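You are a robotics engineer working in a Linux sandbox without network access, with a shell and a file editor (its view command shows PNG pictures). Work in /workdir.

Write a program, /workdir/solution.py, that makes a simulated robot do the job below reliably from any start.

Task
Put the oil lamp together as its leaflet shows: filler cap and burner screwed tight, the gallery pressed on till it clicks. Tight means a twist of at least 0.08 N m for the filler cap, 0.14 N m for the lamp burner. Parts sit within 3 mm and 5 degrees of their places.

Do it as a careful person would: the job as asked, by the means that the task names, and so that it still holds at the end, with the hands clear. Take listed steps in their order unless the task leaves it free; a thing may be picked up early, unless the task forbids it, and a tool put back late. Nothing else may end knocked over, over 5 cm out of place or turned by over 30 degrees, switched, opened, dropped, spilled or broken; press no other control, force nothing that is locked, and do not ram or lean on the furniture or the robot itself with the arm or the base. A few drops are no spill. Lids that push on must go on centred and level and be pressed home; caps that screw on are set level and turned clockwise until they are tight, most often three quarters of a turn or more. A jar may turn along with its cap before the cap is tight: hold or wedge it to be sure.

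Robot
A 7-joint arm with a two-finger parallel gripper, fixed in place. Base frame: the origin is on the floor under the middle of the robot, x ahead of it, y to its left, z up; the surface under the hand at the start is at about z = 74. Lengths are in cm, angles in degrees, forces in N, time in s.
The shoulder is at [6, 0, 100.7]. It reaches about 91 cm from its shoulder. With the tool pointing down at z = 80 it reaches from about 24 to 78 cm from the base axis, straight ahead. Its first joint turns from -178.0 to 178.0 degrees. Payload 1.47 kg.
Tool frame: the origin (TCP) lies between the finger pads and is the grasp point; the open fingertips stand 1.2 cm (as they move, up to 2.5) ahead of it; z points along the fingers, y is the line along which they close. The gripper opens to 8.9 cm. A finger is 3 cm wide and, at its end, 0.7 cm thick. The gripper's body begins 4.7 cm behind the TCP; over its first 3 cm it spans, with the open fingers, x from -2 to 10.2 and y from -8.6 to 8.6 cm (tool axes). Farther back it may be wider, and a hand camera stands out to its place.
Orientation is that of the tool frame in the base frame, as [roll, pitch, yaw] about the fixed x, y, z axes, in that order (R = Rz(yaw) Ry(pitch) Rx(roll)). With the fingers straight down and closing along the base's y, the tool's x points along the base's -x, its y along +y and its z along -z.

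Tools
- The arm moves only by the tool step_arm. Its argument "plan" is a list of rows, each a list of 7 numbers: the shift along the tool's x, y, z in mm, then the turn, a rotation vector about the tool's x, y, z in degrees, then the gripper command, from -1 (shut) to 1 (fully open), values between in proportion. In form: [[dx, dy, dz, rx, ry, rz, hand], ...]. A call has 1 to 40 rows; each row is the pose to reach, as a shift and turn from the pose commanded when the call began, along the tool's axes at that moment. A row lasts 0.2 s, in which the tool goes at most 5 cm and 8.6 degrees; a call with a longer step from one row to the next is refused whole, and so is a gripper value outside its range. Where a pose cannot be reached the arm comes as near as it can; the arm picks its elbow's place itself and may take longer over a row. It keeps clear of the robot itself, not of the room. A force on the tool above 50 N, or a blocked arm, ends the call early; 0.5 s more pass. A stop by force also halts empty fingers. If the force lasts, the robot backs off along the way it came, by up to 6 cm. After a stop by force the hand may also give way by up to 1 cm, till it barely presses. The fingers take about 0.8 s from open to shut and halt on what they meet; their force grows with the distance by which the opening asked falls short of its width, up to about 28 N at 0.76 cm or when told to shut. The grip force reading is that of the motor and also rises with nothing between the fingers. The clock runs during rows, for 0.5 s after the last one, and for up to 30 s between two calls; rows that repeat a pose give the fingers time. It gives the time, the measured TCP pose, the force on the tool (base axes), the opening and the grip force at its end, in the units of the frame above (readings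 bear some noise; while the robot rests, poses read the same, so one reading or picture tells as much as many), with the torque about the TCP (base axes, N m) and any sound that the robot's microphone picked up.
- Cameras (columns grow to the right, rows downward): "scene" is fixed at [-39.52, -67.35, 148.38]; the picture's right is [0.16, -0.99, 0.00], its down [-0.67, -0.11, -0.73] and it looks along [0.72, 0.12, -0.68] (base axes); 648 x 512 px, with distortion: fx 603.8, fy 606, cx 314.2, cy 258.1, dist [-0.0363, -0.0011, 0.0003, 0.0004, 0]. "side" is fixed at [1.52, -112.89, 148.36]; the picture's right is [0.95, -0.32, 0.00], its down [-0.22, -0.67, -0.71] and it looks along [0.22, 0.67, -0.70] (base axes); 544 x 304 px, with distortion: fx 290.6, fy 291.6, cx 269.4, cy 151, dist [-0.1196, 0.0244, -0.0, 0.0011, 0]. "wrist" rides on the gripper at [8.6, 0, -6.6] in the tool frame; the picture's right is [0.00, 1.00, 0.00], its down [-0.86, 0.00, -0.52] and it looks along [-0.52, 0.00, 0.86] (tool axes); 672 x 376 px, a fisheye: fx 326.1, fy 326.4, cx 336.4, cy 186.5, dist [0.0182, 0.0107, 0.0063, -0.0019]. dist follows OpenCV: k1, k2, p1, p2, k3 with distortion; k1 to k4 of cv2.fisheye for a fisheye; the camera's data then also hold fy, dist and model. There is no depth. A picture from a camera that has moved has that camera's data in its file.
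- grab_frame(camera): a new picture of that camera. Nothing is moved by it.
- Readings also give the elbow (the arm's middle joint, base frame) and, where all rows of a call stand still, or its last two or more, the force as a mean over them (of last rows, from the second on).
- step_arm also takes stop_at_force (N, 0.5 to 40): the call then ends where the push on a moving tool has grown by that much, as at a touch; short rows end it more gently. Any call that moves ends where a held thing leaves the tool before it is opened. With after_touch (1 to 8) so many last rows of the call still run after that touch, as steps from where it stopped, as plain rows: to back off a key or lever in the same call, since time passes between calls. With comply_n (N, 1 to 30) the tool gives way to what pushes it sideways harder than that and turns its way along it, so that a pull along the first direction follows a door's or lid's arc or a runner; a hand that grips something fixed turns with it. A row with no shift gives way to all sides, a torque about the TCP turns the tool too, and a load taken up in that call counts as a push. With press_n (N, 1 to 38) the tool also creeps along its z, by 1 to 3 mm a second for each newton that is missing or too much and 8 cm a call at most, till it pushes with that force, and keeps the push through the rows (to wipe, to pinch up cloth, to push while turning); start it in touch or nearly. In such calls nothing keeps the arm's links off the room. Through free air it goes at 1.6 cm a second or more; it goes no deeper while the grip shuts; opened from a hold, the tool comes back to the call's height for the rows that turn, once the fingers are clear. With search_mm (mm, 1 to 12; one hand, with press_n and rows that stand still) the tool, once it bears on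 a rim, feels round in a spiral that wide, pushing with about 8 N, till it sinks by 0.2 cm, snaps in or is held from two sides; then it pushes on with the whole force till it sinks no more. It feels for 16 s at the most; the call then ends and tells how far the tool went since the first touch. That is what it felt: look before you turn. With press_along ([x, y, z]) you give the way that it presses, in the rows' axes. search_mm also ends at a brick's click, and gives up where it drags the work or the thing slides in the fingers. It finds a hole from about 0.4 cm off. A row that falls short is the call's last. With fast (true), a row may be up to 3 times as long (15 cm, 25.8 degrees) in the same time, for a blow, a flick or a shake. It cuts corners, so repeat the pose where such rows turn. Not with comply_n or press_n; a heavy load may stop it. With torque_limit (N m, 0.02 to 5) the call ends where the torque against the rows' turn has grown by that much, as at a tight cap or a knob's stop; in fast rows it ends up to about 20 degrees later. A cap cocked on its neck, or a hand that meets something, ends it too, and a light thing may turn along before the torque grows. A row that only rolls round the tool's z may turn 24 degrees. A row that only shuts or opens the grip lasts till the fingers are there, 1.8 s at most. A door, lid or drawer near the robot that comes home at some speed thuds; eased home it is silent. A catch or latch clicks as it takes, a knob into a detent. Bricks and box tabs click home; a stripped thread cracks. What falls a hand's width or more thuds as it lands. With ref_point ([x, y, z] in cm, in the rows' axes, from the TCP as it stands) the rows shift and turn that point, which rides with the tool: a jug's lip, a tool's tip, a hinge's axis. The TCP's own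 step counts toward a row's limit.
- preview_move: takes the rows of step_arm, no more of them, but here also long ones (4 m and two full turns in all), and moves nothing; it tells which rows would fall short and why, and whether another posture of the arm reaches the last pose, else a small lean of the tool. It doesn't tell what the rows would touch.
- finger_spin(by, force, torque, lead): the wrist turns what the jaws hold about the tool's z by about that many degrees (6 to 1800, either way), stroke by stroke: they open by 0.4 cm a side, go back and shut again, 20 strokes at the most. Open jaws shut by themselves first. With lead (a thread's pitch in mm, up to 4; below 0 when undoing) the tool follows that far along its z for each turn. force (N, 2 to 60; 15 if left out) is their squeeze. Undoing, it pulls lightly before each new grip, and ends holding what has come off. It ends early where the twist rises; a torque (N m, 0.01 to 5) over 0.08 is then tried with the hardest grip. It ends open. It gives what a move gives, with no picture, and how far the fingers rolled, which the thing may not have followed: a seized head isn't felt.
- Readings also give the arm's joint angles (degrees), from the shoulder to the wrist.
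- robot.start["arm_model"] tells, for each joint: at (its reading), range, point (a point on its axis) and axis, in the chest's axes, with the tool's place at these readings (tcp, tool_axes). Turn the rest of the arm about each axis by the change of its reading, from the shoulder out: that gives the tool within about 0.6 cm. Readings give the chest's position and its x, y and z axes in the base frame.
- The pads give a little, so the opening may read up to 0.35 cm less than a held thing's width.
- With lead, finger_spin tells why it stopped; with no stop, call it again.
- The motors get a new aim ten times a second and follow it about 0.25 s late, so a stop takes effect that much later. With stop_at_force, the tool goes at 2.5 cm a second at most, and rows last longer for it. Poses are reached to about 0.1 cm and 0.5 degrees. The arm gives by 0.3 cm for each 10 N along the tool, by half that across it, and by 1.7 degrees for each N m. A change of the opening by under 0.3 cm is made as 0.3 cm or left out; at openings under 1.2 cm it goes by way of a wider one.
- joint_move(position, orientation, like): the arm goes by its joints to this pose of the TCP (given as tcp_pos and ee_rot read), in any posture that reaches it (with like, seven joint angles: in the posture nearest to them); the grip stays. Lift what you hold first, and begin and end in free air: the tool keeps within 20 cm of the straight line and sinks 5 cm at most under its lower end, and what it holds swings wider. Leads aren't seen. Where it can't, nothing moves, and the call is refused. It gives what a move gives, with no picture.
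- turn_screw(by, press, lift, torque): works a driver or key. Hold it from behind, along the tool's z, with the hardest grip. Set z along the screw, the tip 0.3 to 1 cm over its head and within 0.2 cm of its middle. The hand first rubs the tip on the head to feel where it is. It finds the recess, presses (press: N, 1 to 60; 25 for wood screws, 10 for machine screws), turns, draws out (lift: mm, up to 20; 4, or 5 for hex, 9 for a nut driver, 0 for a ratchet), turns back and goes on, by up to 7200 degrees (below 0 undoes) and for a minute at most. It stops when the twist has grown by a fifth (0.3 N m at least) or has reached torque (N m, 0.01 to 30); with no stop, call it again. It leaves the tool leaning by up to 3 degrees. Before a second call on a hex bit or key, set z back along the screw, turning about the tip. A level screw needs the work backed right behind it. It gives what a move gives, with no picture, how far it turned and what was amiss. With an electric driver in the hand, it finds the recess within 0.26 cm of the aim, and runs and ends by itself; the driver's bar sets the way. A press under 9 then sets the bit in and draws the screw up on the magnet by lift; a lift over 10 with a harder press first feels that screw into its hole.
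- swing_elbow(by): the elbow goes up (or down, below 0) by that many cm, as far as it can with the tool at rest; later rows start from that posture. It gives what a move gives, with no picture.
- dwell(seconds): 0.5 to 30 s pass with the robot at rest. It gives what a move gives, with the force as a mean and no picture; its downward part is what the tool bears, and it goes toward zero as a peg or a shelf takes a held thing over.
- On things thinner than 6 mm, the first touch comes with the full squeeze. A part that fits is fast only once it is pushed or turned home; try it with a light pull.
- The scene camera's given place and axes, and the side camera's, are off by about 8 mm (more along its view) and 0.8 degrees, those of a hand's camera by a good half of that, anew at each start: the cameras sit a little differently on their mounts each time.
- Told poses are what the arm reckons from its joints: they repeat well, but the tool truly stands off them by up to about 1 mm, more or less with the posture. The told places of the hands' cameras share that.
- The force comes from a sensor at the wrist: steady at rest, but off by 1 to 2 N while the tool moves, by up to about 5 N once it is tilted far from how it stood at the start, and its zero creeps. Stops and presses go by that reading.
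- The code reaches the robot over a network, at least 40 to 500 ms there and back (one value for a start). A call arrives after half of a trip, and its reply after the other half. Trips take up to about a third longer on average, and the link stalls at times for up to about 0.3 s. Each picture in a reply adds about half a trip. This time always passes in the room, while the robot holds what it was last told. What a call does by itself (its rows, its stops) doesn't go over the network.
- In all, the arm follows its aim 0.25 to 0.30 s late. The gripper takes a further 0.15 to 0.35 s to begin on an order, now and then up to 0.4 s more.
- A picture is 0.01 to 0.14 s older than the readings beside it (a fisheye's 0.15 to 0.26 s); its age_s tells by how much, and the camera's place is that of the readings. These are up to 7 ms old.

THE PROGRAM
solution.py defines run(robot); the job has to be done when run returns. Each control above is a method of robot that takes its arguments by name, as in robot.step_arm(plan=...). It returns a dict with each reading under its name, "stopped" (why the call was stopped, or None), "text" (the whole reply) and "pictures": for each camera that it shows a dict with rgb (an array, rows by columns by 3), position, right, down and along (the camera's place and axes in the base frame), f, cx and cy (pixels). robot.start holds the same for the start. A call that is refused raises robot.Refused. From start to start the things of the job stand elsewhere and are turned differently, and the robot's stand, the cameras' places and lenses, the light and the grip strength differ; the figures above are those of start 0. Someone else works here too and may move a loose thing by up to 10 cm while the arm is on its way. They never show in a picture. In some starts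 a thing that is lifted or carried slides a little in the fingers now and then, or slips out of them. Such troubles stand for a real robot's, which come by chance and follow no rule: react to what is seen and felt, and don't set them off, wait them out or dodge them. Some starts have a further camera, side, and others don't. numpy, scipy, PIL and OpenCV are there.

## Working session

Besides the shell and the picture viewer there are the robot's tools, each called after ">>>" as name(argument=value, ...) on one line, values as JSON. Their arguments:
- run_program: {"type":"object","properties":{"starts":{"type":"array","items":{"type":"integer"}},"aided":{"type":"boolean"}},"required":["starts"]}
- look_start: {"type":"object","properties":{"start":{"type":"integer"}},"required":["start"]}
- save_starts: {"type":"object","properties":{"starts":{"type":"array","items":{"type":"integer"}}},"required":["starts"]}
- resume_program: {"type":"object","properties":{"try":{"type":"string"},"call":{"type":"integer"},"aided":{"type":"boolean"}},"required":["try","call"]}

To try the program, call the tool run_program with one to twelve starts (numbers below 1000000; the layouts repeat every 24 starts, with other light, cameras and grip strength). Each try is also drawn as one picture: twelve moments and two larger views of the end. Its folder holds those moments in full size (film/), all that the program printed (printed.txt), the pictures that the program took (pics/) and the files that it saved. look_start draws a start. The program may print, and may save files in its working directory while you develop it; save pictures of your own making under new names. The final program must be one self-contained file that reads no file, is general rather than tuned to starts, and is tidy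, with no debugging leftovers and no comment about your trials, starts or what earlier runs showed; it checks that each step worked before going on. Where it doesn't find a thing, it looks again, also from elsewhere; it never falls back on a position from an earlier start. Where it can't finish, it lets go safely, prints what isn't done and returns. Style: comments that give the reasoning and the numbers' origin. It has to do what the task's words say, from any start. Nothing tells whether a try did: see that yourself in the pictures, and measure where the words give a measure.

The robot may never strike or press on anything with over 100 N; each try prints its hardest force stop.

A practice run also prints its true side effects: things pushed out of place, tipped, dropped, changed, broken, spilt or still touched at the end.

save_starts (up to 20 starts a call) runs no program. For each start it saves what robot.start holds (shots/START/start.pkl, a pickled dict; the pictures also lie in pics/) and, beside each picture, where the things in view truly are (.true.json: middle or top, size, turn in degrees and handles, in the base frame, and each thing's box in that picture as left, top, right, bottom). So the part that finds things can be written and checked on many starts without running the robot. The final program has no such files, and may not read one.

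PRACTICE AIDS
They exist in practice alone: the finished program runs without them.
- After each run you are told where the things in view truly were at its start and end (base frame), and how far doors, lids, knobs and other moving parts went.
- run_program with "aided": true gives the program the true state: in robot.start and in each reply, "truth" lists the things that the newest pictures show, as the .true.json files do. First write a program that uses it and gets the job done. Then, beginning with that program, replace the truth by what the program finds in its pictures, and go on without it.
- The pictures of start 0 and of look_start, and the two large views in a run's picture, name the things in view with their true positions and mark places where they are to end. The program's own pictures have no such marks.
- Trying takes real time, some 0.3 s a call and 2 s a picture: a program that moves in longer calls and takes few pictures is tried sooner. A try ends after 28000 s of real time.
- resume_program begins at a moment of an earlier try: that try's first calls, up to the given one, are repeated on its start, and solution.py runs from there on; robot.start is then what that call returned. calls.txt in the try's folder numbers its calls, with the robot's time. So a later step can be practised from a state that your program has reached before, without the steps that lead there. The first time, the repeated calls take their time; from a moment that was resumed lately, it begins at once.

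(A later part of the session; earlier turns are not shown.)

```bash
cd /workdir; sed -n 900,1370p solution.py
```

```text
    def brightness(body, radius, view):
        ring = placed(radius * heading(np.arange(0, 360, 30)), body.base, body.frame)
        return np.log(sample(view.image[..., 0], view.project(ring)).mean())

    def darkness(body):
        # The rim against the middle. The closed end may show a little of that too, which is allowed for.
        facing = [view for view in views if angle(view.eye - body.base, -body.axis) < 68]
        return sum(brightness(body, 0.93, view) - brightness(body, 0.4, view) - 0.08 for view in facing)

    return max(cap, cap.flipped(), key=darkness)


def possible(body, others, table):
    """What would stick in a leaflet or another part, or hang beyond the table's edge, is a chance match."""
    # The chimney is drawn solid, and only on the lamp does one part stand inside another.
    sticks = nearest(body.skin(0.7), [other for other in others if not other.shape.clear]) < -0.5
    nested = body.middle[2] < TABLE + 8 and any(np.linalg.norm(body.middle - other.middle) < 1.2 for other in others)
    return not sticks and not nested and table.headroom(body.middle[None]) > -1 and table.read(table.top, body.middle)


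def refine(part, body, views, table, reaches=(3, 2, 2)):
    """The body fitted to the views, with its likeness."""
    others = table.others(part)
    views = best_views(views, body.middle, others, 6)
    # One view doesn't tell height from distance, so it only touches up what is known.
    aside, up, swivel = (1, 1, 20) if len(views) > 1 else (0.1, 0.005, 1.5)
    body = fit([body], views, others, (aside, aside, up, swivel, swivel), reaches=reaches)[0]
    if part is CAP and len(views) > 1:
        body = open_end_down(body, views)
    level, yaw, low = table.level_under(body), azimuth(body.axis), body.skin(1.0)[:, 2].min()
    levels = [level] if level else [height for height in (TABLE, TABLE + 1) if abs(height - low) < 0.7]
    # Near a board's edge it may lean or rest. The free fit of a small part easily follows chance edges, so that counts less.
    found = [] if level else [(0.85 if levels and part.shape.bound < 3 else 1, body)]
    tilt = min(part.shape.rests, key=lambda rest: abs(rest - body.tilt))
    axes, slack = np.c_[UP, heading(yaw + 90), heading(yaw)], (0.005, aside, aside, swivel, 1 if tilt % 180 else 0.01)
    for level in levels:
        start = resting(part.shape, tilt, yaw, np.r_[body.middle[:2], level])
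        found.append((1, fit([start], views, others, slack, axes, reaches)[0]))
    return max(((weight * possible(body, others, table) * likeness(part, body, views, others), body)
                for weight, body in found), key=first)


def grid(radius, view, point, levels=(0,)):
    """Level shifts up to the radius, fine enough not to step over an edge that the view shows at the point."""
    ticks = np.linspace(-radius, radius, 2 * int(radius / view.pixel_size(point) / 2.5) + 3)
    return np.stack(np.meshgrid(ticks, ticks, levels), -1).reshape(-1, 3)


def slide(body, shifts, views, others):
    """The body at the best of the shifts, with its score."""
    scores = scan([body], shifts, views, others)
    return scores.max(), body.moved(np.eye(3), shifts[scores.argmax()])


def search(part, places, radius, tilts, views, table, levels=(0, 0.5, 1)):
    """The likeliest body of the part, with its likeness: near any of the places, at any of the tilts and levels."""
    shape, others, found = part.shape, table.others(part), {tilt: [] for tilt in tilts}
    for x, y in {tuple(place[:2]) for place in places}:
        place = np.array([x, y, TABLE + levels[0]])
        seen_by = best_views(views, place + UP * 2, others, 4)
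        for tilt in tilts if len(seen_by) > 1 else ():
            shifts = grid(radius, seen_by[-1], place, np.subtract(levels, levels[0]))
            for yaw in np.linspace(0, 360, int(np.sin(np.radians(tilt)) * (16 + 3 * shape.bound)) + 1, endpoint=False):
                found[tilt].append(slide(resting(shape, tilt, yaw, place), shifts, seen_by, others))
    # Squat outlines match more easily by chance, so each tilt has its own best ones fitted.
    starts = [body for entries in found.values() for _, body in sorted(entries, key=first)[-max(3, 8 // len(tilts)):]]
    return max((refine(part, body, views, table) for body in starts), key=first, default=(0.0, None))


def colour_places(part, views, table):
    """Where on the open ground the part's colour suggests that it stands, and where that it lies, the likeliest first."""
    shape, ground = part.shape, table.open_ground(0, part)
    high, low = (table.votes(views, TABLE + height, part.material) * ground
                 for height in (1 + 0.7 * shape.height, 0.5 + min(shape.radius, shape.height / 2)))
    return (table.peaks(np.maximum(high, low), shape.covers, shape.radius + 1.6),
            table.peaks(low, lambda radii: radii < 0.8 * shape.bound, 1.5 * shape.bound + 1))


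def detect(part, views, table):
    """The likeliest body of the part on the open ground, with its likeness. Its colour tells where to try its outline."""
    shape, (standing, lying) = part.shape, colour_places(part, views, table)
    radius = 0.6 + 0.3 * shape.bound
    # Glass takes on the colour of what is behind it, so for it the ground is gone over tile by tile.
    tiles = table.points[::15, ::15][table.open_ground(0, part)[::15, ::15]]
    best = search(part, *((tiles, 3.0) if shape.clear else (standing[:12], radius)), {0}, views, table, (0, 1))
    if best[0] < 1.8 * part.faint or shape.bound < 3:
        best = max(best, search(part, [*standing[:3], *lying[:6]], radius, part.tilts, views, table), key=first)
    return best


def detect_font(views, table):
    """The font's body, under one of the largest patches of brass at the height of its belly."""
    places = table.peaks(table.votes(views, TABLE + 6, "brass"), FONT.shape.covers, 12)[:3] + UP * TABLE
    found = [slide(Body(FONT.shape, place), grid(4, views[0], place), best_views(views, place + UP * 7, (), 5), ())[1]
             for place in places]
    return max(found, key=lambda body: likeness(FONT, body, views, ()), default=None)


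def neck_toward(font, point):
    return Body(NECK.shape, font.at(NECK.seat) + NECK_OFFSET * heading(azimuth(point - font.base)))


def detect_neck(font, views):
    """The filler neck's body: a stub somewhere on a circle round the font's axis, bare or under the cap."""
    stubs = [Body(part.shape, font.at(part.seat + part.travel / 2) + NECK_OFFSET * heading(yaw))
             for part in (NECK, CAP) for yaw in np.arange(0, 360, 2.5)]
    views = best_views(views, font.at(15), (), 6)
    stub = max(stubs, key=lambda body: support([body], views, [font]))
    stub = fit([stub], views, [font], (0.2, 0.2, 0.02 if stub.shape is NECK.shape else 0.2, 0.01, 0.01), reaches=(2, 2))[0]
    return neck_toward(font, stub.base)


def track_held(body, p, R, view, others):
    """The held body as the view shows it. It may have swivelled between the pads or slid down them, but not across."""
    down = unit(R[:, 1] * R[2, 1] - UP)
    axes = np.c_[np.cross(R[:, 1], down), R[:, 1], down]
    # Held by its rim, the ring may also droop about the pads.
    lever = R[:, 1] * ((body.middle - p) @ R[:, 1])
    pads, droops = body.middle - lever, range(0, 13, 4) if np.linalg.norm(lever) > 1 else (0,)

    def fitted(start, slack):
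        found = fit([start], [view], others, slack, axes, (4, 3, 2, 2), pads)[0]
        return support([found], [view], others), found

    score, still = fitted(body, (0.1, 0.06, 0.07, 1, 1.5))
    if body.shape.clear:
        # Any rim seen through the glass would pass for its own, so a slide is left to be felt.
        return still
    shifts = np.stack(np.meshgrid([-0.2, 0, 0.2], 0, np.arange(0, 1.6, 0.1)), -1).reshape(-1, 3) @ axes.T
    swivels = [turn(R[:, 1], degrees) @ turn(np.cross(UP, lever), droop)
               for degrees, droop in product(range(-28, 29, 4), droops)]
    found = [slide(body.moved(swivel, pads - swivel @ pads), shifts, [view], others) for swivel in swivels]
    slid = max((fitted(start, (0.01, 0.06, 0.2, 1.5, 5)) for _, start in sorted(found, key=first)[-3:]), key=first)
    # The camera looks at it aslant, so a slide down and a shift sideways look much alike. Only the slide can be large.
    plausible = np.linalg.norm(still.middle - body.middle) < 0.22
    return slid[1] if slid[0] > max((1.45 if plausible else 0.95) * score, FAINT) else still


YAWS = np.arange(0, 360, 15)
BACK_OFF = 5.0  # cm along the fingers from which the hand looks at a part before it closes in
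LIFT = 4.0  # cm that take a part clear of the boards, and the burner off its block


def jaws(part):
    """The opening with which the fingers come to a part and leave it."""
    return min(part.grip[0] + (2.4 if part is SHADE else 1.3), FULL_OPENING)


@lru_cache
def holds(part):
    """Ways to hold the part, best first: a cost, the fingers' pitch against its axis, and its body in the tool frame."""
    width, low, high = part.grip
    tip, wall, anchor = fingertip(width), np.linspace(low, high, 41)[:, None], max((low + high) / 2, high - 1)
    # The ring is too wide for the jaws, so they pinch its rim.
    asides = (6.77, -6.77) if part is RING else (0,)
    way_in = np.concatenate([hand_points(width + 0.7),
                             *(hand_points(jaws(part)) - UP * back for back in (1.5, 3, BACK_OFF))])
    depths, found = (0, 0.2, 0.4, 0.6, 0.8, 1.1, 1.7), []
    for pitch, x, y, depth in product(range(-150, 151, 10), np.arange(-3, 4) * 0.4, asides, depths):
        axis = aim(0, pitch).T @ UP
        held = Body(part.shape, np.array([x, y, tip - depth]) - axis * anchor, axis)
        # The pads touch it along a line, which counts for less where it runs close to their edges.
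        across, _, along = held.at(wall).T
        bite = np.mean(np.clip(np.minimum((1.5 - np.abs(across)) / 0.3, (tip - along) / 0.6), 0, 1)) * (high - low)
        if bite > 0.3 and nearest(way_in, [held]) > 0.12:
            # At a pitch below zero the camera is under the hand, where it sees less of the lamp.
            found.append((1.2 / bite + 0.2 * x * x + (pitch / (50 if pitch > 0 else 35)) ** 2, pitch, held))
    return sorted(found, key=first)


def tool_poses(held, body, yaws):
    """Tool poses that make `held` of the tool frame into `body`, turned by each of the yaws about its axis."""
    level, closing = heading(azimuth(body.axis) + 90), unit(np.array([0, 1, 0]) - held.axis * held.axis[1])
    R = np.c_[body.axis, level, np.cross(body.axis, level)] @ np.c_[held.axis, closing, np.cross(held.axis, closing)].T
    R = Rotation.from_rotvec(np.radians(yaws)[:, None] * body.axis).as_matrix() @ R
    return body.base - R @ held.base, R


def nearest_pose(held, body, R):
    """The tool pose nearest to the axes R that makes `held` into `body`."""
    R = swing(R @ held.axis, body.axis) @ R
    return body.base - R @ held.base, R


def roomy_poses(table, part, held, body, rise, margin=0.15):
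    """Tool poses for the part as `body` from which the hand can back off and rise, each with a cost for its risks."""
    p, R = tool_poses(held, body, YAWS)
    hand = hand_points(jaws(part))
    tips = np.r_[hand[hand[:, 2] > hand[:, 2].max() - 0.1], finger_corners(part.grip[0])]
    keep = (R[:, 2, 2] < -0.2 - margin / 3) & (table.clearance(placed(tips, p, R), part) > margin)
    p, R = p[keep], R[keep]
    way_back = p[:, None] - np.linspace(0, BACK_OFF, 4)[:, None] * R[:, None, :, 2]
    way_up = p[:, None] + np.linspace(0, rise, 4)[1:, None] * UP
    points = placed(hand, np.concatenate([way_back, way_up], 1), R[:, None])
    room = nearest(points, table.others(part)).min(1)
    keep = np.minimum(room, table.headroom(points).min(1)) > margin
    risks = 0.7 * np.maximum(2 - room, 0) ** 2
    # What has gone wrong once is tried with the fingers turned another way.
    for at, axes in table.balks:
        risks += 2.5 * (np.linalg.norm((p - at)[:, :2], axis=1) < BACK_OFF + 1) * (np.abs(R[:, :, 1] @ axes[:, 1]) > 0.85)
    return p[keep], R[keep], risks[keep]


def easiest(arm, p, R, risks, rise):
    """The cost and the pose of the one that is easiest to reach, back off from and rise from."""
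    if len(p):
        way = [p - BACK_OFF * R[:, :, 2], *(p + height * UP for height in np.linspace(0, rise, 2 + int(rise / 6)))]
        costs = risks + arm.postures(way, [R] * len(way))[1].reshape(len(way), -1).max(0)
        if np.isfinite(costs.min()):
            return costs.min(), p[costs.argmin()], R[costs.argmin()]
    return np.inf, None, None


def plan_carry(arm, table, part, lift, targets, rise, least_pitch=-180):
    """The easiest way to bring the part to one of the targets: its hold, the tool's axes for taking it, the target."""
    best, tried, body = (np.inf, None), Counter(), table.bodies[part]
    ends = (body, body.flipped()) if part.reversible else (body,)
    for cost, pitch, held in holds(part):
        # Holds of one pitch are much alike to the arm, so two of each are enough.
        if cost > best[0] or tried[pitch] >= 2 or pitch < least_pitch:
            continue
        takes = [np.concatenate(rows) for rows in zip(*(roomy_poses(table, part, held, end, lift) for end in ends))]
        puts = [roomy_poses(table, part, held, target, rise) for target in targets if len(takes[0])]
        if any(len(put[0]) for put in puts):
            tried[pitch] += 1
            take_cost, _, R = easiest(arm, *takes, lift)
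            for target, put in zip(targets, puts) if cost + take_cost < best[0] else ():
                best = min(best, (cost + take_cost + easiest(arm, *put, rise)[0], (held, R, target)), key=first)
    return best[1]


def plan_pinch(arm, table, part, body):
    """The easiest tool pose with the fingers at the two ends of the part as the lying `body`."""
    length, poses = part.shape.height, []
    for side, tilt, skew, aside in product((90, -90), range(-40, 41, 10), (-12, 0, 12), np.arange(-2, 3) * 0.6):
        R = aim(azimuth(body.axis) + side, tilt) @ turn([1, 0, 0], skew)
        # The fingertips reach 3 mm past its axis.
        poses.append((body.middle + R @ [aside, 0, 0.3 - fingertip(length)], R, abs(aside) + abs(skew) / 6))
    p, R, risks = map(np.array, zip(*poses))
    way = np.stack([p - back * R[:, :, 2] for back in np.linspace(0, BACK_OFF, 4)] + [p + LIFT * UP], 1)
    keep = table.clearance(placed(hand_points(length + 1.3), way, R[:, None]), part).min(1) > 0.15
    return easiest(arm, p[keep], R[keep], risks[keep], LIFT)[1:]


def plan_route(arm, table, points, part, p, R):
    """Poses and postures that lead to (p, R) with room for the points of the tool frame, or None.

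    The straight way by the joints is tried first, then ever higher ones.
    """
    def stop(p, R, level, below):
        # High up the arm doesn't reach so far out. Where it can, it keeps the posture that it has below.
        inward = np.array([0, 4, 8, 14] * 2)
        places = np.r_[p[:2], level] - inward[:, None] * heading(arm.bearing(p))
        postures, costs = arm.postures(places, [R] * 8, np.r_[[below] * 4, arm.usual_postures(places[4:], R)])
        best = (costs + inward / 4 + np.abs(postures - below).max(1) / 60).argmin()
        return [(places[best], R, postures[best])] if level > p[2] + 1 and np.isfinite(costs[best]) else []

    (goal, cost), tight = arm.postures(p, R), []
    for level in (0, 86, 93, 100, 107, 114, 121) if np.isfinite(cost[0]) else ():
        stops = stop(arm.p, arm.R, level, arm.q) + stop(p, R, level, goal[0]) + [(p, R, goal[0])]
        postures = [arm.q] + [posture for _, _, posture in stops]
        way = np.concatenate([np.linspace(a, b, int(np.abs(b - a).max() / 2) + 3) for a, b in zip(postures, postures[1:])])
        at, axes = arm.forward(way)[:2]
        room = table.clearance(placed(points, at, axes), part)
        # Close to either end the way may be as tight as that end is. Else it is to have 2.5 cm, at a pinch 1 cm.
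        ends = np.minimum(*(room[k] - 0.25 + 0.15 * np.linalg.norm(at - at[k], axis=1) for k in (0, -1)))
        lack = np.maximum(np.minimum(ends, 2.5) - room, 0).sum()
        if lack == 0:
            return stops
        if (room >= np.minimum(ends, 1)).all():
            tight.append((lack, stops))
    return min(tight, key=first, default=(0, None))[1]


class Worker:
    """Looks, moves and handles one part at a time."""

    def __init__(self, robot):
        self.arm = Arm(robot)
        eye = robot.start["pictures"]["wrist"]["position"]
        self.lens = (eye - self.arm.p) @ self.arm.R  # the told place of the hand's camera, in the tool frame
        self.mount = np.zeros(6)  # how the camera sits off that place and its told axes
        self.views = []  # pictures since anything last moved
        self.part = self.held = None  # the part in the fingers, and its body in the tool frame
        self.gripped = None  # that body as it was when taken, or when it last slid
        self.bearing = self.arm.bearing(self.arm.p)  # of the middle of the work
        self.table = Table(self.arm.shoulder, self.bearing)
        fixed = [View(picture) for name, picture in robot.start["pictures"].items() if name != "wrist"]
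        # The first raster may cut a board off.
        self.orient(fixed)
        self.orient(fixed)

    def orient(self, views):
        """Lay the raster along the two green boards, on and between which the work lies; tells how far off it was."""
        arm, table, before = self.arm, self.table, self.bearing
        boards = [table.corner + corners.mean(0) * Table.CELL @ table.axes for corners in table.boards(views)]
        if len(boards) == 2:
            right, left = sorted(boards, key=arm.bearing)
            middle, along = (right + left) / 2, unit(left - right)
            self.bearing = arm.bearing(middle)
            self.table = Table(arm.shoulder + along * ((middle - arm.shoulder) @ along), azimuth(along) - 90)
        return abs(self.bearing - before)

    @property
    def carried(self):
        return self.held.moved(self.arm.R, self.arm.p)

    def points(self):
        """Points on the hand and on what it holds, in the tool frame."""
        hand = hand_points(round(self.arm.width, 1))
        return np.r_[hand, self.held.skin(1.0)] if self.part else hand

    def reach(self, p, R):
        """Go to the pose if there is a free way, and tell whether there was."""
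        for _ in range(4):
            stops = plan_route(self.arm, self.table, self.points(), self.part, p, R)
            if not stops or self.arm.swing_through(stops):
                return bool(stops)
        return False

    def travel(self, p, R):
        if not self.reach(p, R):
            self.table.balks.append((p, R))
            raise Trouble("no free way for the hand")

    def set_jaws(self, opening):
        """Open or close the empty hand, after backing off from whatever the fingers might sweep."""
        arm = self.arm
        sweep = np.r_[hand_points(opening), hand_points(round((opening + arm.width) / 2, 1))]
        if abs(opening - arm.width) > 0.3 and self.table.clearance(placed(sweep, arm.p, arm.R)) < 1.2:
            arm.shift(-4 * arm.R[:, 2], stride=1.0, stop_at_force=8)
        arm.grip(opening)

    def look(self):
        """A picture of the hand's camera, taken anew if the arm has crept on since its last reading."""
        arm = self.arm
        for _ in range(5):
            picture = arm.robot.grab_frame(camera="wrist")["pictures"]["wrist"]
            if np.linalg.norm(picture["position"] - placed(self.lens, arm.p, arm.R)) < 0.15:
                break
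            arm.rest()
        view = View(picture, self.mount)
        view.add_fingers(arm.p, arm.R, arm.width)
        self.views.append(view)
        return view

    def look_from(self, eye, R):
        """Take a picture with the camera there, or somewhat higher, if the hand can get there."""
        for p in eye - R @ CAMERA + np.array([0, 5, 10])[:, None] * UP:
            if self.table.clearance(placed(self.points(), p, R)) > 3:
                return self.look() if self.reach(p, R) else None
        return None

    def survey(self, offset):
        """Zigzag over the table, 38 cm above it, so that several pictures show each place from different sides."""
        self.set_jaws(FULL_OPENING)
        for k in np.arange(-4, 5) * (1 if self.arm.bearing(self.arm.p) < self.bearing else -1):
            yaw, (out, tilt) = self.bearing + 9 * k + offset, (62, 35) if k % 2 else (49, 31)
            self.look_from(np.r_[self.arm.shoulder[:2], TABLE + 38] + heading(yaw) * out, aim(yaw, tilt))

    def look_around(self, point, distance, count):
        """Up to `count` pictures of the point from different sides; the steeper ones are for far points."""
        self.set_jaws(FULL_OPENING)
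        views = []
        for yaw, tilt in (100, 3), (0, 58), (-100, 3), (0, 0), (50, 50), (-50, 50), (0, 30), (0, 72):
            R = aim(self.arm.bearing(point) + yaw, tilt)
            if len(views) < count:
                views += filter(None, [self.look_from(point - R @ CAMERA_AXIS * distance, R)])
        return views

    def take(self, part, held, R, lift):
        """Close in on the part after a last look at it, grip it and lift it."""
        arm, table = self.arm, self.table
        self.set_jaws(jaws(part))
        if (R @ held.axis) @ table.bodies[part].axis < 0:
            table.bodies[part] = table.bodies[part].flipped()
        p, R = nearest_pose(held, table.bodies[part], R)
        self.travel(p - BACK_OFF * R[:, 2], R)
        view, body = self.look(), table.bodies[part]
        shifted = slide(body, grid(0.9, view, body.middle), [view], table.others(part))[1]
        still, moved = (refine(part, start, [view], table, (4, 3, 2, 2)) for start in (body, shifted))
        score, body = moved if moved[0] > 1.25 * still[0] else still
        if score < 0.6 * part.faint:
            raise Trouble("it is no longer where it was seen")
        table.bodies[part], self.views = body, []
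        p, R = nearest_pose(held, body, R)
        arm.move(p - 0.8 * BACK_OFF * R[:, 2], R, stop_at_force=8)
        arm.move(p, R, stride=0.5, stop_at_force=5)
        if np.linalg.norm(arm.p - p) > 0.3:
            table.balks.append((p, R))
            arm.shift(-BACK_OFF * R[:, 2])
            raise Trouble("the fingers met something on their way to it")
        if arm.stopped:
            arm.shift(-0.15 * R[:, 2])
        arm.grip(0)
        if not -0.2 < arm.width - part.grip[0] < 0.35:
            self.release(part)
            raise Trouble("the fingers didn't close on it as planned")
        # The pads have centred it between them and squared it to their faces.
        found = body.moved(arm.R.T, -arm.R.T @ arm.p)
        axis, height = found.axis * [1, 0, 1], np.mean(part.grip[1:])
        pinch = found.at(height) * [1, 0, 1] + held.at(height) * [0, 1, 0]
        self.part = part
        self.held = self.gripped = Body(part.shape, pinch - unit(axis) * height, axis)
        arm.shift(UP * lift, stride=1.0)
        self.check_grip()

    def draw_out(self, part):
        """Take a lying part by its two ends, for want of room at its sides, and lay it in the open."""
        arm, table, opening = self.arm, self.table, part.shape.height + 1.3
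        body, spare = table.bodies[part], self.spare_places(part, 90)[0]
        plans = [plan_pinch(arm, table, part, end) for end in (body, spare) if body.tilt > 70 and opening < FULL_OPENING]
        if not plans or any(p is None for p, _ in plans):
            raise Trouble("the hand can't get at it where it lies")
        (p, R), (there, turned) = plans
        self.set_jaws(opening)
        self.travel(p - BACK_OFF * R[:, 2], R)
        arm.move(p, R, stride=0.5, stop_at_force=5)
        arm.grip(0)
        del table.bodies[part]
        arm.shift(UP * LIFT, stride=1.0)
        carried = abs(arm.width - part.shape.height) < 0.3 and self.reach(there + UP * LIFT, turned)
        arm.shift(-UP * (LIFT + 0.5), stride=0.5, stop_at_force=2.5)
        arm.grip(opening)
        arm.shift(-BACK_OFF * arm.R[:, 2], stride=1.0)
        if not carried:
            raise Trouble("it can't be taken by its ends")
        table.bodies[part], self.views = spare, []

    @property
    def holding(self):
        return self.arm.width > self.part.grip[0] - 0.22 and "left the tool" not in self.arm.stopped

    def check_grip(self):
        if not self.holding:
            raise Trouble("it slipped out of the fingers")

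    def check_held(self, view):
        """Bring what is known of the held part up to date with a picture."""
        self.check_grip()
        p, R = self.arm.p, self.arm.R
        body = track_held(self.gripped.moved(R, p), p, R, view, self.table.others(self.part))
        self.held = body.moved(R.T, -R.T @ p)
        # Small corrections aren't built on: the camera's errors would add up from look to look.
        if np.linalg.norm(self.held.middle - self.gripped.middle) > 0.25 or angle(self.held.axis, self.gripped.axis) > 6:
            self.gripped = self.held

    def carry_over(self, targets, rise):
        """Bring the held part to `rise` above the first of the targets at which the hand has room, and return that."""
        self.check_held(self.look())
        for target in targets:
            _, p, R = easiest(self.arm, *roomy_poses(self.table, self.part, self.held, target, rise, -0.35), rise)
            if p is not None:
                self.travel(p + UP * rise, R)
                return target
        raise Trouble("it can't be put there as it lies in the fingers")

    def lower(self, target):
        """Lower the held part till it touches, and tell how far above the target that is."""
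        p = nearest_pose(self.held, target, self.arm.R)[0]
        self.arm.move(np.r_[self.arm.p[:2], p[2] - 2.5], stride=0.3, stop_at_force=2.5)
        self.check_grip()
        if not self.arm.stopped:
            raise Trouble("there is nothing under it where it should come to rest")
        # The arm may still be springing back from the touch, by several mm.
        self.arm.rest()
        return self.carried.base[2] - target.base[2]

    def release(self, part):
        if self.part:
            self.table.bodies[part] = self.carried
```

```bash
cd /workdir; sed -n 1370,1821p solution.py
```

```text
            self.table.bodies[part] = self.carried
        self.part, self.held, self.views = None, None, []
        self.arm.grip(jaws(part))
        self.arm.shift(-BACK_OFF * self.arm.R[:, 2], stride=1.0)

    def set_down(self, targets):
        target = self.carry_over(targets, 2.0)
        self.check_held(self.look())
        self.arm.move(*nearest_pose(self.held, target.moved(np.eye(3), UP), self.arm.R))
        self.lower(target)
        self.release(self.part)

    def free_hand(self):
        """After trouble: back off, and set down whatever is still in the fingers."""
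        arm, part = self.arm, self.part
        if part and not self.holding:
            self.part = self.held = None
        if self.part:
            arm.shift(UP * 2, stride=1.0, stop_at_force=8)
            # Upright is best; some holds only allow it to be laid down much as it was found.
            self.set_down([place for tilt in sorted(part.shape.rests) for place in self.spare_places(part, tilt)])
        else:
            arm.grip(max(arm.opening, arm.width + 1))
            arm.shift(-3 * arm.R[:, 2], stride=1.0, stop_at_force=8)

    def let_go(self):
        """End with empty fingers: what can't be taken to a free spot is set down on whatever is under it."""
        try:
            self.free_hand()
        except (Trouble, ValueError, self.arm.robot.Refused):
            if self.part:
                self.arm.shift(UP * (TABLE - self.carried.middle[2]), stride=0.8, stop_at_force=3)
                self.release(self.part)

    def spare_places(self, part, tilt):
        """Bodies of the part at this tilt on a free spot; lying across the arm, it can be reached from either end."""
        spot = self.table.free_spot(part, self.arm.shoulder)
        return [resting(part.shape, tilt, self.arm.bearing(spot) + yaw, spot) for yaw in ((90, -90) if tilt % 180 else (0,))]


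# Where to try next, in mm along and across the camera's line of sight, when a part lands on a rim.
NUDGES = ((0, 0), (0, 0), (0.8, 0), (-0.8, 0), (0, 0.8), (0, -0.8),
          (1.2, 1.2), (1.2, -1.2), (-1.2, 1.2), (-1.2, -1.2), (2, 0), (-2, 0), (0, 2), (0, -2))
CLOSE_FITS = CAP, WICK, BURNER, GALLERY, SPREADER  # under a mm of play
ATTEMPTS = 6  # for each step, so that a part may slip or be moved more than once
PLAIN = 0.14  # the support from which the lamp counts as seen; in the open it gets about 0.35
LEVEL = 0.001, 0.01, 0.01  # the slack of something that is known to stand upright at its height
TIGHT = 1.5  # times the twist that the task asks for, as a margin for the wrist sensor's noise


class Assembly(Worker):
    """Builds the lamp up on its font."""

    def __init__(self, robot):
        super().__init__(robot)
        self.lamp = [FONT, NECK]  # what is together so far
        self.fastened = set()  # what has got tight or has clicked
        self.offered = None  # the part that was last brought over the lamp, and so may be on it
        self.surveys = 0

    def seat(self, part, above=0.0):
        """The part's body at its place on the lamp, in line with what it goes on."""
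        font, host = self.table.bodies[FONT], self.table.bodies[part.host]
        return Body(part.shape, np.r_[host.at(part.meets - part.host.seat)[:2], font.base[2] + part.seat + above])

    @property
    def height(self):
        return max(part.seat + part.shape.height for part in self.lamp)

    def rise(self, part):
        """How far above its seat the part clears what stands in line with it."""
        return (part.meets if part is CAP else self.height) + 1.2 - part.seat

    def find_font(self):
        """Find the font in the survey, then fit it and the camera's mount to pictures from all sides of it."""
        if self.orient(self.views) > 10:
            self.survey(0)
        table, font = self.table, detect_font(self.views, self.table)
        if font is None:
            raise Trouble("the font isn't to be seen")
        self.mount, (font,) = calibrate(self.mount, [font], self.views, (12, 8, 5, 3), False)
        table.map_ground(self.views)
        table.bodies[FONT] = font
        self.look_around(font.at(9), 29, 4)
        self.mount, (font,) = calibrate(self.mount, [font], self.views, (12, 8, 5, 3), False)
        self.mount, (font,) = calibrate(self.mount, [font], self.views, (5, 3, 2, 2), True)
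        table.bodies[FONT] = Body(FONT.shape, np.r_[font.base[:2], TABLE])
        if support([font], best_views(self.views, font.at(15), (), 4)) < PLAIN:
            del table.bodies[FONT]
            self.mount = np.zeros(6)
            raise Trouble("the font isn't to be seen")

    def follow_lamp(self, views, others, radius, slack):
        """Look for the lamp within the radius of where it was, and tell how well the views show it."""
        lamp = [self.table.bodies[part] for part in self.lamp if part not in (NECK, CAP)]

        def fitted(shift):
            found = fit([body.moved(np.eye(3), shift) for body in lamp], views, others, (slack, slack, *LEVEL))
            return support(found, views, others), found[0].base - lamp[0].base

        shifts = grid(radius, views[0], lamp[0].middle)
        still, moved = fitted(np.zeros(3)), fitted(shifts[scan(lamp, shifts, views, others).argmax()])
        score, shift = moved if moved[0] > 1.3 * max(still[0], PLAIN) else still
        for part in self.lamp if score > PLAIN else ():
            self.table.bodies[part] = self.table.bodies[part].moved(np.eye(3), shift)
        return score

    def find_lamp(self):
        if FONT not in self.table.bodies:
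            self.find_font()
        else:
            font = self.table.bodies[FONT]
            # It may have been moved by 10 cm.
            views = sorted(self.views, key=lambda view: view.pixel_size(font.at(15)))[:5]
            # If the shade has been left askew on it, that hides most of it.
            for screens in ([], [self.seat(SHADE)]) if self.offered is SHADE and SHADE not in self.lamp else ([],):
                if views and self.follow_lamp(views, screens, 11, 0.5) > PLAIN:
                    break
            else:
                raise Trouble("the lamp isn't to be seen")
            close = self.look_around(self.table.bodies[FONT].at(max(12, self.height - 8)), 29, 3)
            self.follow_lamp(close or views, screens, 0.5, 0.3)
        if CAP not in self.lamp:
            table = self.table
            table.bodies[NECK] = detect_neck(table.bodies[FONT], self.views)

    def draw_near(self):
        """If the font stands so far out that upright fingers can't work on it, set it a little nearer."""
        arm, table, font = self.arm, self.table, self.table.bodies[FONT]
        # With upright fingers over the lamp the arm is straight at 71 cm. The font is to stay within 5 cm of its place.
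        beyond = max(np.linalg.norm((table.bodies[part].base - arm.shoulder)[:2]) - reach
                     for part, reach in ((FONT, 68.5), (NECK, 69.5)))
        if beyond < 0 or len(self.lamp) > 2:
            return
        shifts = -max(3.5, beyond + 0.5) * heading(arm.bearing(font.base) + np.array([0, 15, -15, 30, -30]))
        spots = [font.moved(np.eye(3), shift) for shift in shifts]
        spots = [spot for spot in spots if table.clearance(spot.skin(1.0) + UP * 0.7, FONT, NECK) > 0.5]
        plan = plan_carry(arm, table, FONT, 0.7, spots[:1], 0.7)
        if plan:
            held, R, spot = plan
            try:
                self.take(FONT, held, R, 0.7)
                arm.shift(spot.base - font.base, stride=0.5)
                self.lower(spot)
            finally:
                self.release(FONT)
                table.bodies[FONT] = Body(FONT.shape, np.r_[table.bodies[FONT].base[:2], TABLE])
            self.take_stock()

    def take_stock(self):
        """Survey the table afresh, and find the lamp and all loose parts."""
        self.views = []
        self.survey((0, 4.5, -4.5)[self.surveys % 3])
        self.surveys += 1
        self.find_lamp()
        table, loose = self.table, [part for part in LARGEST_FIRST if part not in self.lamp]
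        known = {part: table.bodies.pop(part) for part in loose if part in table.bodies}
        for part, body in known.items():
            score, body = refine(part, body, self.views, table)
            if score > 1.5 * part.faint:
                table.bodies[part] = body
        missing, doubtful = without(loose, *table.bodies), []
        while missing:
            part, score, body = self.identify(missing)
            missing.remove(part)
            if score > part.faint:
                table.bodies[part] = body
            if score < 1.3 * part.faint:
                doubtful.append(part)
        # The tall ones first, so that they are known when the hand comes down for the low ones.
        for part in sorted(doubtful, key=lambda part: -part.shape.height):
            places = colour_places(part, self.views, table)[1][:3] + UP * (TABLE + 2)
            self.seek(part, [table.bodies[part].middle, *places] if part in table.bodies else places)
        self.arm.bumped = False

    def identify(self, missing):
        """Look for the first of the missing parts; returns the part found, its likeness and its body."""
        part = missing[0]
        score, body = detect(part, self.views, self.table)
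        if part is self.offered:
            levels, radius = np.arange(part.seat, part.meets + 0.3, 0.4), 0.6 + 0.25 * part.shape.height
            on_lamp = search(part, [self.seat(part).base], radius, {0, 10, 20, 30}, self.views, self.table, levels)
            score, body = max((score, body), on_lamp, key=first)
        # A fair match may be another part of that colour, which then matches better.
        rivals = [(other, *search(other, [body.middle], 1.2, {0}, self.views, self.table)) for other in missing[1:]
                  if other.material == part.material and part.faint < score < 1.8 * part.faint]
        return max([(part, score, body), *rivals], key=lambda found: found[1])

    def seek(self, part, places):
        """Look at the places from close by, one after another, till the part is found at one."""
        table = self.table
        for place in places:
            self.look_around(place, 17 + 1.5 * part.shape.bound, 3)
            found = [refine(part, table.bodies.pop(part), self.views, table, (5, 3, 2, 2))] if part in table.bodies else []
            score, body = max(*found, search(part, [place], 1.6, part.tilts, self.views, table), (0.0, None), key=first)
            if score > part.faint:
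                table.bodies[part] = body
                return

    def fetch(self, part):
        """Get the part into the fingers so that it can be put on; if need be, set it down and take it anew."""
        arm, table = self.arm, self.table
        for _ in range(5):
            if table.bodies[part].tilt > 0.5 or not table.level_under(table.bodies[part]):
                self.seek(part, [table.bodies[part].middle])
                if part not in table.bodies:
                    raise Trouble("it is no longer where it was seen")
            body, seat = table.bodies[part], self.seat(part, part.travel)
            on_lamp = np.linalg.norm((body.base - seat.base)[:2]) < 2
            lift = seat.base[2] + self.rise(part) - body.base[2] if on_lamp else LIFT
            # Taken lying, the chimney droops and the spreader's head hides its stem: the camera can't tell how they lean.
            blind = part in (CHIMNEY, SPREADER) and body.tilt > 45
            # Under a pitch of -20 degrees the camera looks level at the lamp, and can't tell near from far.
            plan = None if blind else plan_carry(arm, table, part, lift, [seat], self.rise(part) - part.travel, -20)
            direct = plan is not None
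            # Failing that, it is set down as nearly upright as the hand can turn it, or at least in the open.
            for tilt in sorted(rest for rest in part.shape.rests if rest < body.tilt + 45):
                # A squat part tips at about 45 degrees, so it may be let go short of how it is to rest.
                # That keeps the hand off the table.
                for short in (15, 28) if body.tilt > tilt + 45 and part.shape.radius > part.shape.height / 2 else (0,):
                    plan = plan or plan_carry(arm, table, part, lift, self.spare_places(part, tilt + short), 2.0)
            if plan is None:
                self.draw_out(part)
                continue
            held, R, target = plan
            self.take(part, held, R, lift)
            if direct:
                return
            self.set_down([target])
        raise Trouble("it doesn't come to lie so that it can be put on")

    def sight_host(self, views, part, others):
        """Fit the lamp, and then the part's host, to close pictures; tells how well they show the lamp."""
        table = self.table
        score = self.follow_lamp(views, others, 0.8, 0.08)
        if score > PLAIN:
            host, others = table.bodies[part.host], table.others(part, part.host) + others
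            found = fit([host], views, others, (0.04, 0.04, *LEVEL), reaches=(3, 2, 2))[0]
            if support([found], views, others) > 0.7 * PLAIN:
                table.bodies[part.host] = neck_toward(table.bodies[FONT], found.base) if part is CAP else found
        return score

    def line_up(self, part, above, nudge=(0, 0)):
        """Set the held part over its seat. It and the lamp are measured in one picture, so the camera's errors cancel."""
        view = self.look()
        self.check_held(view)
        if part.shape.clear:
            view.block(self.carried.skin(1.0))
        # The held part hides some of the lamp. Once the shade is down over the chimney, too little is left to go by.
        covered = part is SHADE and self.carried.base[2] < self.table.bodies[CHIMNEY].middle[2]
        if not covered and self.sight_host([view], part, [self.carried]) < 0.4 * PLAIN:
            raise Trouble("the lamp is no longer where it was seen")
        along = heading(azimuth(self.carried.base - view.eye))
        aside = (nudge[0] * along + nudge[1] * np.cross(UP, along)) / 10
        p, R = nearest_pose(self.held, self.seat(part, above).moved(np.eye(3), aside), self.arm.R)
        if p[2] < self.arm.p[2] - 0.5:
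            self.arm.move(np.r_[p[:2], self.arm.p[2]], R, stop_at_force=8)
        self.arm.move(p, R, stride=0.5, stop_at_force=4)

    def feel_in(self, part):
        """Lower the held part into its place; where it lands on a rim, feel for the hole or try a little aside."""
        arm, seat, rim = self.arm, part.travel, part.meets - part.seat
        self.line_up(part, rim + 0.6)
        bodies = dict(self.table.bodies)
        for nudge in NUDGES:
            # Each look at the lamp starts afresh, so that the errors of one point of view don't add up.
            self.table.bodies.update(bodies)
            self.line_up(part, rim + 0.4, nudge)
            above = seat + self.lower(self.seat(part, seat))
            down = arm.R.T @ -UP
            if part.shape.clear and 0.2 < above - rim < 1:
                # It can't rest higher than on the rim, so it has slid down the fingers by that much.
                self.held = self.gripped = self.held.moved(np.eye(3), down * (above - rim))
                above = rim
            if above > rim - 0.3 and part in CLOSE_FITS and down[2] > 0.8:
                # Feeling round for the hole takes 8 N, which only a part that hangs straight from the fingers bears.
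                arm.run([(arm.p, arm.R)] * 3, press_n=3, search_mm=3, press_along=down.tolist())
            elif seat + 0.25 < above < rim - 0.3:
                # It is in, but rubs: let the hand give way sideways.
                arm.run([(arm.p, arm.R)] * int(6 + 10 * (above - seat)), press_n=4, comply_n=1, press_along=down.tolist())
            self.check_grip()
            above = self.carried.base[2] - self.seat(part).base[2]
            # Held off its axis, as the ring is, it tips in the fingers by some degrees when it bears on its seat.
            if above < seat - 0.7 - 0.1 * np.linalg.norm((self.carried.base - arm.p)[:2]):
                raise Trouble("it has gone past its place")
            # The chimney has too much play to jam: if it is halfway in, it is home and has slid in the fingers.
            if above < seat + (0.85 if part.shape.clear else 0.3):
                return
            # Giving way sideways, the hand doesn't drag the lamp along by a part that sticks.
            arm.shift(UP * max(rim + 0.6 - above, 0.5), stride=0.4, comply_n=1)
        raise Trouble("it doesn't go onto its place")

    def put_on(self, part):
        """Put the held part onto the lamp, as far as it goes without screwing or pressing."""
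        self.offered = part
        self.carry_over([self.seat(part, part.travel)], self.rise(part) - part.travel)
        clear = self.arm.p[2] + 0.5
        try:
            self.feel_in(part)
        except Trouble:
            self.table.balks.append((self.arm.p, self.arm.R))
            if self.holding:
                self.arm.move(np.r_[self.arm.p[:2], clear], stride=0.4, comply_n=1)
            raise
        self.release(part)

    def upright_poses(self, part, fingertips, opening):
        """The longest run of free poses, turning clockwise, with the fingers straight down to this height on the part."""
        body = self.table.bodies[part] = self.seat(part, part.travel)
        p = body.at(fingertips + fingertip(opening))
        R = np.array([aim(self.arm.bearing(p) + yaw, 0) for yaw in range(120, -121, -5)])
        free = self.table.clearance(placed(hand_points(opening), p, R), part) > 0.2
        runs = np.split(np.arange(len(R)), np.flatnonzero(~free))
        run = max((run[free[run]] for run in runs), key=len)
        if len(run) < 6:
            raise Trouble("the hand has no room over it")
        return p, R[run]

    def screw_tight(self, part):
        """Turn the part clockwise, stroke by stroke, till it resists, then inch it tight."""
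        arm, opening = self.arm, part.grip[0] + 0.8
        # The fingertips stay clear of what is under the wall they take, or they would turn it back.
        p, R = self.upright_poses(part, part.grip[1] + 0.3, opening)
        R = R[max(len(R) - 35, 0) // 2:][:35]
        stroke = 5 * (len(R) - 1)
        self.travel(p + UP * BACK_OFF, R[0])
        arm.grip(opening)
        arm.move(p + UP * 0.8 * BACK_OFF, R[0])
        arm.move(p, R[0], stride=0.5, stop_at_force=5)
        snug, twist = False, 0.0
        for _ in range(1800 // stroke):
            idle = arm.twist
            arm.grip(0)
            if abs(arm.width - part.grip[0]) > 0.2:
                break
            if snug:
                # A stop by torque backs the hand off and so loosens the thread again: the last degrees are
                # turned in small steps, pressing the font down so that it doesn't turn along.
                for _ in range(min(stroke // 3, 14)):
                    if twist < TIGHT * part.twist:
                        arm.roll(3, comply_n=2, press_n=9)
                        twist = arm.twist - idle
                snug = twist > 0.5 * part.twist
            else:
                arm.roll(stroke, torque_limit=1.2 * part.twist, comply_n=2, press_n=3)
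                snug = "torque" in arm.stopped or arm.twist - idle > 0.5 * part.twist
            turned = (azimuth(R[0].T @ arm.R[:, 0]) + 90) % 360 - 90
            arm.grip(opening)
            if twist >= TIGHT * part.twist:
                break
            p = np.r_[(p + arm.p)[:2] / 2, p[2]]
            arm.run([(p, axes) for axes in [arm.R, *R[:int(max(turned, 0) / 5) + 1][::-4], R[0], R[0]]])
        arm.shift(UP * BACK_OFF, stride=1.0)
        if twist < TIGHT * part.twist:
            raise Trouble("it doesn't get tight")
        self.fastened.add(part)

    def press_home(self, part):
        """Press on the part's rim with both fingertips, ever harder, till it clicks."""
        # The rim is 4.6 to 5.1 across and a fingertip 0.7 thick: at this opening the rim runs under the tips' middles.
        arm, opening = self.arm, 3.95
        p, R = self.upright_poses(part, part.shape.height, opening)
        R = max(R, key=lambda axes: np.trace(axes.T @ arm.R))
        self.travel(p + UP * 3, R)
        arm.heard = ""
        for _ in range(3):
            arm.grip(opening)
            arm.move(p + UP, R)
            arm.move(p - UP, R, stride=0.3, stop_at_force=4)
            touch = arm.p
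            # A push fit takes 5 to 35 N. Going further than its travel allows means that the fingers skid off.
            for force in 10, 16, 22, 27, 31, 35, 38:
                arm.run([(arm.p, arm.R)] * 6, press_n=force, comply_n=2)
                if arm.clicked or np.linalg.norm(arm.p - touch) > 0.45:
                    break
            arm.shift(UP * 1.5, stride=0.5)
            arm.grip(jaws(part))
            if arm.clicked:
                self.fastened.add(part)
                break
        arm.move(p + UP * BACK_OFF, R, stride=1.0)
        if part not in self.fastened:
            raise Trouble("it doesn't click")

    def sits(self, part, above, views):
        """Whether the views show the part that far above its seat."""
        others = self.table.others(part)
        self.sight_host(views, part, [self.seat(part, above)])
        if part is CAP and part in self.fastened:
            # The font may have turned a little along with the cap.
            font, cap = self.table.bodies[FONT], self.seat(CAP)
            arc = np.array([turn(UP, degrees) for degrees in range(-12, 13)]) @ (cap.base - font.base) + font.base
            self.table.bodies[NECK] = neck_toward(font, slide(cap, arc - cap.base, views, others)[1].base)
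        seat = self.table.bodies[part] = self.seat(part, above)
        body = slide(seat, np.arange(-0.3, 1.5, 0.08)[:, None] * UP, views, others)[1]
        body = fit([body], views, others, (0.05, 0.05, 0.3, 1, 1), reaches=(3, 2, 2))[0]
        score = support([body], views, others)
        # The task allows 3 mm and 5 degrees. A part that has missed its place rests on a rim, 7 mm higher or more.
        return score > 0.6 * part.faint and np.linalg.norm(body.base - seat.base) < 0.35 and body.tilt < 4

    def check_seat(self, part, above):
        """Make sure that the part is in its place: from where the hand stands, and in doubt from three sides."""
        if not self.sits(part, above, [self.look()]):
            views = self.look_around(self.seat(part).middle, 20 + part.shape.bound, 3)
            if not views or not self.sits(part, above, views):
                raise Trouble("it doesn't sit in its place")

    def add(self, part):
        """One step of the leaflet, from wherever the part now is."""
        if part not in self.table.bodies:
            raise Trouble("it isn't to be seen")
        body, seat = self.table.bodies[part], self.seat(part, part.travel / 2)
        if np.linalg.norm(body.base - seat.base) > 0.25 + part.travel / 2 or body.tilt > 4:
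            if part in self.fastened:
                raise Trouble("it is fast, but not seen in its place")
            self.fetch(part)
            self.put_on(part)
            self.check_seat(part, part.travel)
        if part.travel and part not in self.fastened:
            self.screw_tight(part) if part.twist else self.press_home(part)
            self.check_seat(part, 0)
        if part is LEAFLET_ORDER[-1]:
            # It has to hold with the hand well clear.
            self.look_around(self.seat(part).base - UP * 4, 30, 1)
            self.check_seat(part, 0)
        self.table.bodies[part], self.table.balks = self.seat(part), []
        self.lamp.append(part)

    def build(self):
        """Do the steps in order, each with a few attempts; returns the parts that are left undone."""
        for k, part in enumerate(LEAFLET_ORDER):
            for attempt in range(ATTEMPTS):
                try:
                    if attempt:
                        self.free_hand()
                    if attempt or not k:
                        self.take_stock()
                        self.draw_near()
                    self.add(part)
                    break
                # A ValueError comes from a fit that the pictures gave nothing to go on.
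                except (Trouble, ValueError, self.arm.robot.Refused) as trouble:
                    print(f"{part.name}: {trouble}")
            else:
                self.let_go()
                return LEAFLET_ORDER[k:]
        return ()


def run(robot):
    undone = Assembly(robot).build()
    print("Not done: " + ", ".join(part.name for part in undone) if undone else "The lamp is together.")
```

```bash
cd /workdir; cat tools/dbg.py; cat tools/build.py; ls src tools; tail -150 runs/049_start217/calls.txt | cut -c1-150 | awk 'NR%3==0'
```

```text
import pickle,time,traceback
np.set_printoptions(precision=2,suppress=True,linewidth=200)
KEY={FONT:'lamp font',CAP:'filler cap',WICK:'tube wick',BURNER:'lamp burner',RING:'shade ring',GALLERY:'chimney gallery',SPREADER:'flame spreader',CHIMNEY:'lamp chimney',SHADE:'lamp shade',COVER:'dust cover'}
D=dict(T={},clock=0,n=0,shots=[],trace=[],t0=time.time(),w=None)
LOG=open('log.txt','w'); _print=print
def print(*a,file=None,**k):
    _print(*a,file=LOG,flush=True)
    pass
def debug(tag,part,body,*more):
    t=D['T'].get(KEY.get(part)); s=f"{D['n']:3d} {D['clock']:4.0f}s {tag} {part.name.split()[-1] if part else ''}"
    if body is not None:
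        s+=f" e{(body.middle-t['centre'])} tilt {body.tilt:.0f}/{t['tilt']}" if t else f" at{body.middle} tilt {body.tilt:.0f}"
    if tag=='held' and t: s+=f" T{(body.middle-t['centre'])@D['w'].arm.R}"
    if tag=='font' and t: s+=f" yaw {t['yaw']}"
    print(s,*[f'{m:.2f}' if isinstance(m,(float,np.floating)) else m for m in more],file=LOG,flush=True)
    if body is not None and D['shots']: D['shots'][-1]['marks'].append((tag,part.name,body.base,body.axis))
class Spy:
    def __init__(s,robot): s.r=robot; s.start=robot.start if 'scene' in robot.start.get('pictures',{}) and 'joint angles' in robot.start else {**robot.start,**robot.dwell(seconds=0.5),'pictures':{**robot.grab_frame(camera='scene')['pictures'],**robot.grab_frame(camera='wrist')['pictures']}}; RESUMED=0; s.Refused=robot.Refused; s.note(robot.start)
    def note(s,d):
        D['T'].update({t['name']:t for t in d.get('truth') or []}); D['clock']=d.get('clock',D['clock'])
        if d.get('heard'): print('      heard',d['heard'])
    def __getattr__(s,name):
        def call(**k):
            try: d=getattr(s.r,name)(**k)
            except s.r.Refused as e:
                print('      refused',name,str(e)[:230]); raise
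            D['n']+=1; s.note(d)
            if 'joint angles' in d: D['trace'].append((D['n'],name,d['tcp_pos'],d['ee_rot'],d['joint angles'],k.get('like')))
            if name=='grab_frame':
                a=D['w'].arm; D['shots'].append(dict(n=D['n'],pic=d['pictures'][k['camera']],p=a.p,R=a.R,w=a.width,truth={t['name']:t for t in d.get('truth') or []},marks=[],bodies={p.name:(b.base,b.axis) for p,b in D['w'].table.bodies.items()}))
            if name=='joint_move' and (np.abs(np.array(d['joint angles'])-k['like']).max()>15 or d['stopped']): print('      jm',np.array(k['like']),np.array(d['joint angles']),d['stopped'])
            if name=='step_arm' and d['stopped'] and 'stop_at_force' not in k and 'torque_limit' not in k and 'search_mm' not in k: print('      stopped',D['n'],d['stopped'][:150])
            return d
        return call
_init=Worker.__init__
def init(s,robot): D['w']=s; _init(s,robot)
Worker.__init__=init
_run=run
def run(robot):
    try: _run(Spy(robot))
    except Exception: print(traceback.format_exc()[-700:])
    pickle.dump(dict(shots=D['shots'],trace=D['trace'],mount=D['w'].mount,heights=D['w'].table.heights.astype(np.float16),sides=D['w'].table.sides.astype(np.float16),top=D['w'].table.top,bare=D['w'].table.bare,corner=D['w'].table.corner,axes=D['w'].table.axes),open('log.pkl','wb'))
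    print('END',D['n'],'calls',len(D['shots']),'pics',round(time.time()-D['t0']),'s real',round(time.process_time()),'cpu')
_read=Arm.read
def read(s,reply): _read(s,reply); s.force=np.array(reply['force'],float)
Arm.read=read
import glob,re,sys
s=''.join(open(f).read() for f in sorted(glob.glob('/workdir/src/[a-y]_*.py')))
if not sys.argv[1:]: s=re.sub(r'(?m)^ *(if .*: )?debug\(.*\n','',s); assert 'debug' not in s
for f in sys.argv[1:]: s+='\n'+open(f).read()
open('/workdir/solution.py','w').write(s)
compile(s,'solution.py','exec')
src:
a_head.py
b_shape.py
c_vision.py
d_hand.py
e_arm.py
f_parts.py
g_table.py
h_find.py
i_plan.py
j_work.py
k_job.py

tools:
base.py
bias.py
bias2.py
build.py
creep.py
dbg.py
det.py
det1.py
det2.py
dev.py
ed.py
fit0.py
fit1.py
geo.py
held.py
held2.py
kin.py
lay.py
lg.sh
low.py
mont.py
mp.py
nl.py
ov.py
pitch.py
rests.py
show.py
shp.py
slides.py
slides2.py
sp.py
t1.py
t2.py
t3.py
t4.py
t5.py
t6.py
t7.py
tr.py
x1.py
x2.py
x3.py
x4.py
x5.py
x6.py
x7.py
x8.py
xlib.py
517 933.3 s dwell
520 937.1 s dwell
523 941.0 s dwell
526 948.1 s joint_move
529 952.6 s joint_move
532 957.0 s grab_frame
535 964.1 s dwell
538 970.4 s step_arm
541 975.7 s dwell
544 979.7 s dwell
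547 983.5 s dwell
550 987.5 s dwell
553 991.4 s dwell
556 995.4 s dwell
559 998.5 s dwell
562 1001.6 s dwell
565 1005.5 s dwell
568 1012.0 s joint_move
571 1016.4 s joint_move
574 1020.8 s grab_frame
577 1028.0 s dwell
580 1034.2 s step_arm
583 1039.3 s dwell
586 1042.6 s dwell
589 1045.8 s dwell
592 1049.7 s dwell
595 1053.6 s dwell
598 1057.0 s dwell
601 1060.2 s dwell
604 1063.4 s dwell
607 1066.6 s dwell
610 1072.9 s joint_move
613 1077.4 s joint_move
616 1081.7 s grab_frame
619 1088.9 s dwell
622 1095.2 s step_arm
625 1100.3 s dwell
628 1104.2 s dwell
631 1108.1 s dwell
634 1111.3 s dwell
637 1114.5 s dwell
640 1118.4 s dwell
643 1122.4 s dwell
646 1125.5 s dwell
649 1128.7 s dwell
652 1134.8 s joint_move
655 1139.3 s joint_move
658 1143.6 s grab_frame
661 1150.7 s dwell
664 1156.9 s step_arm
```

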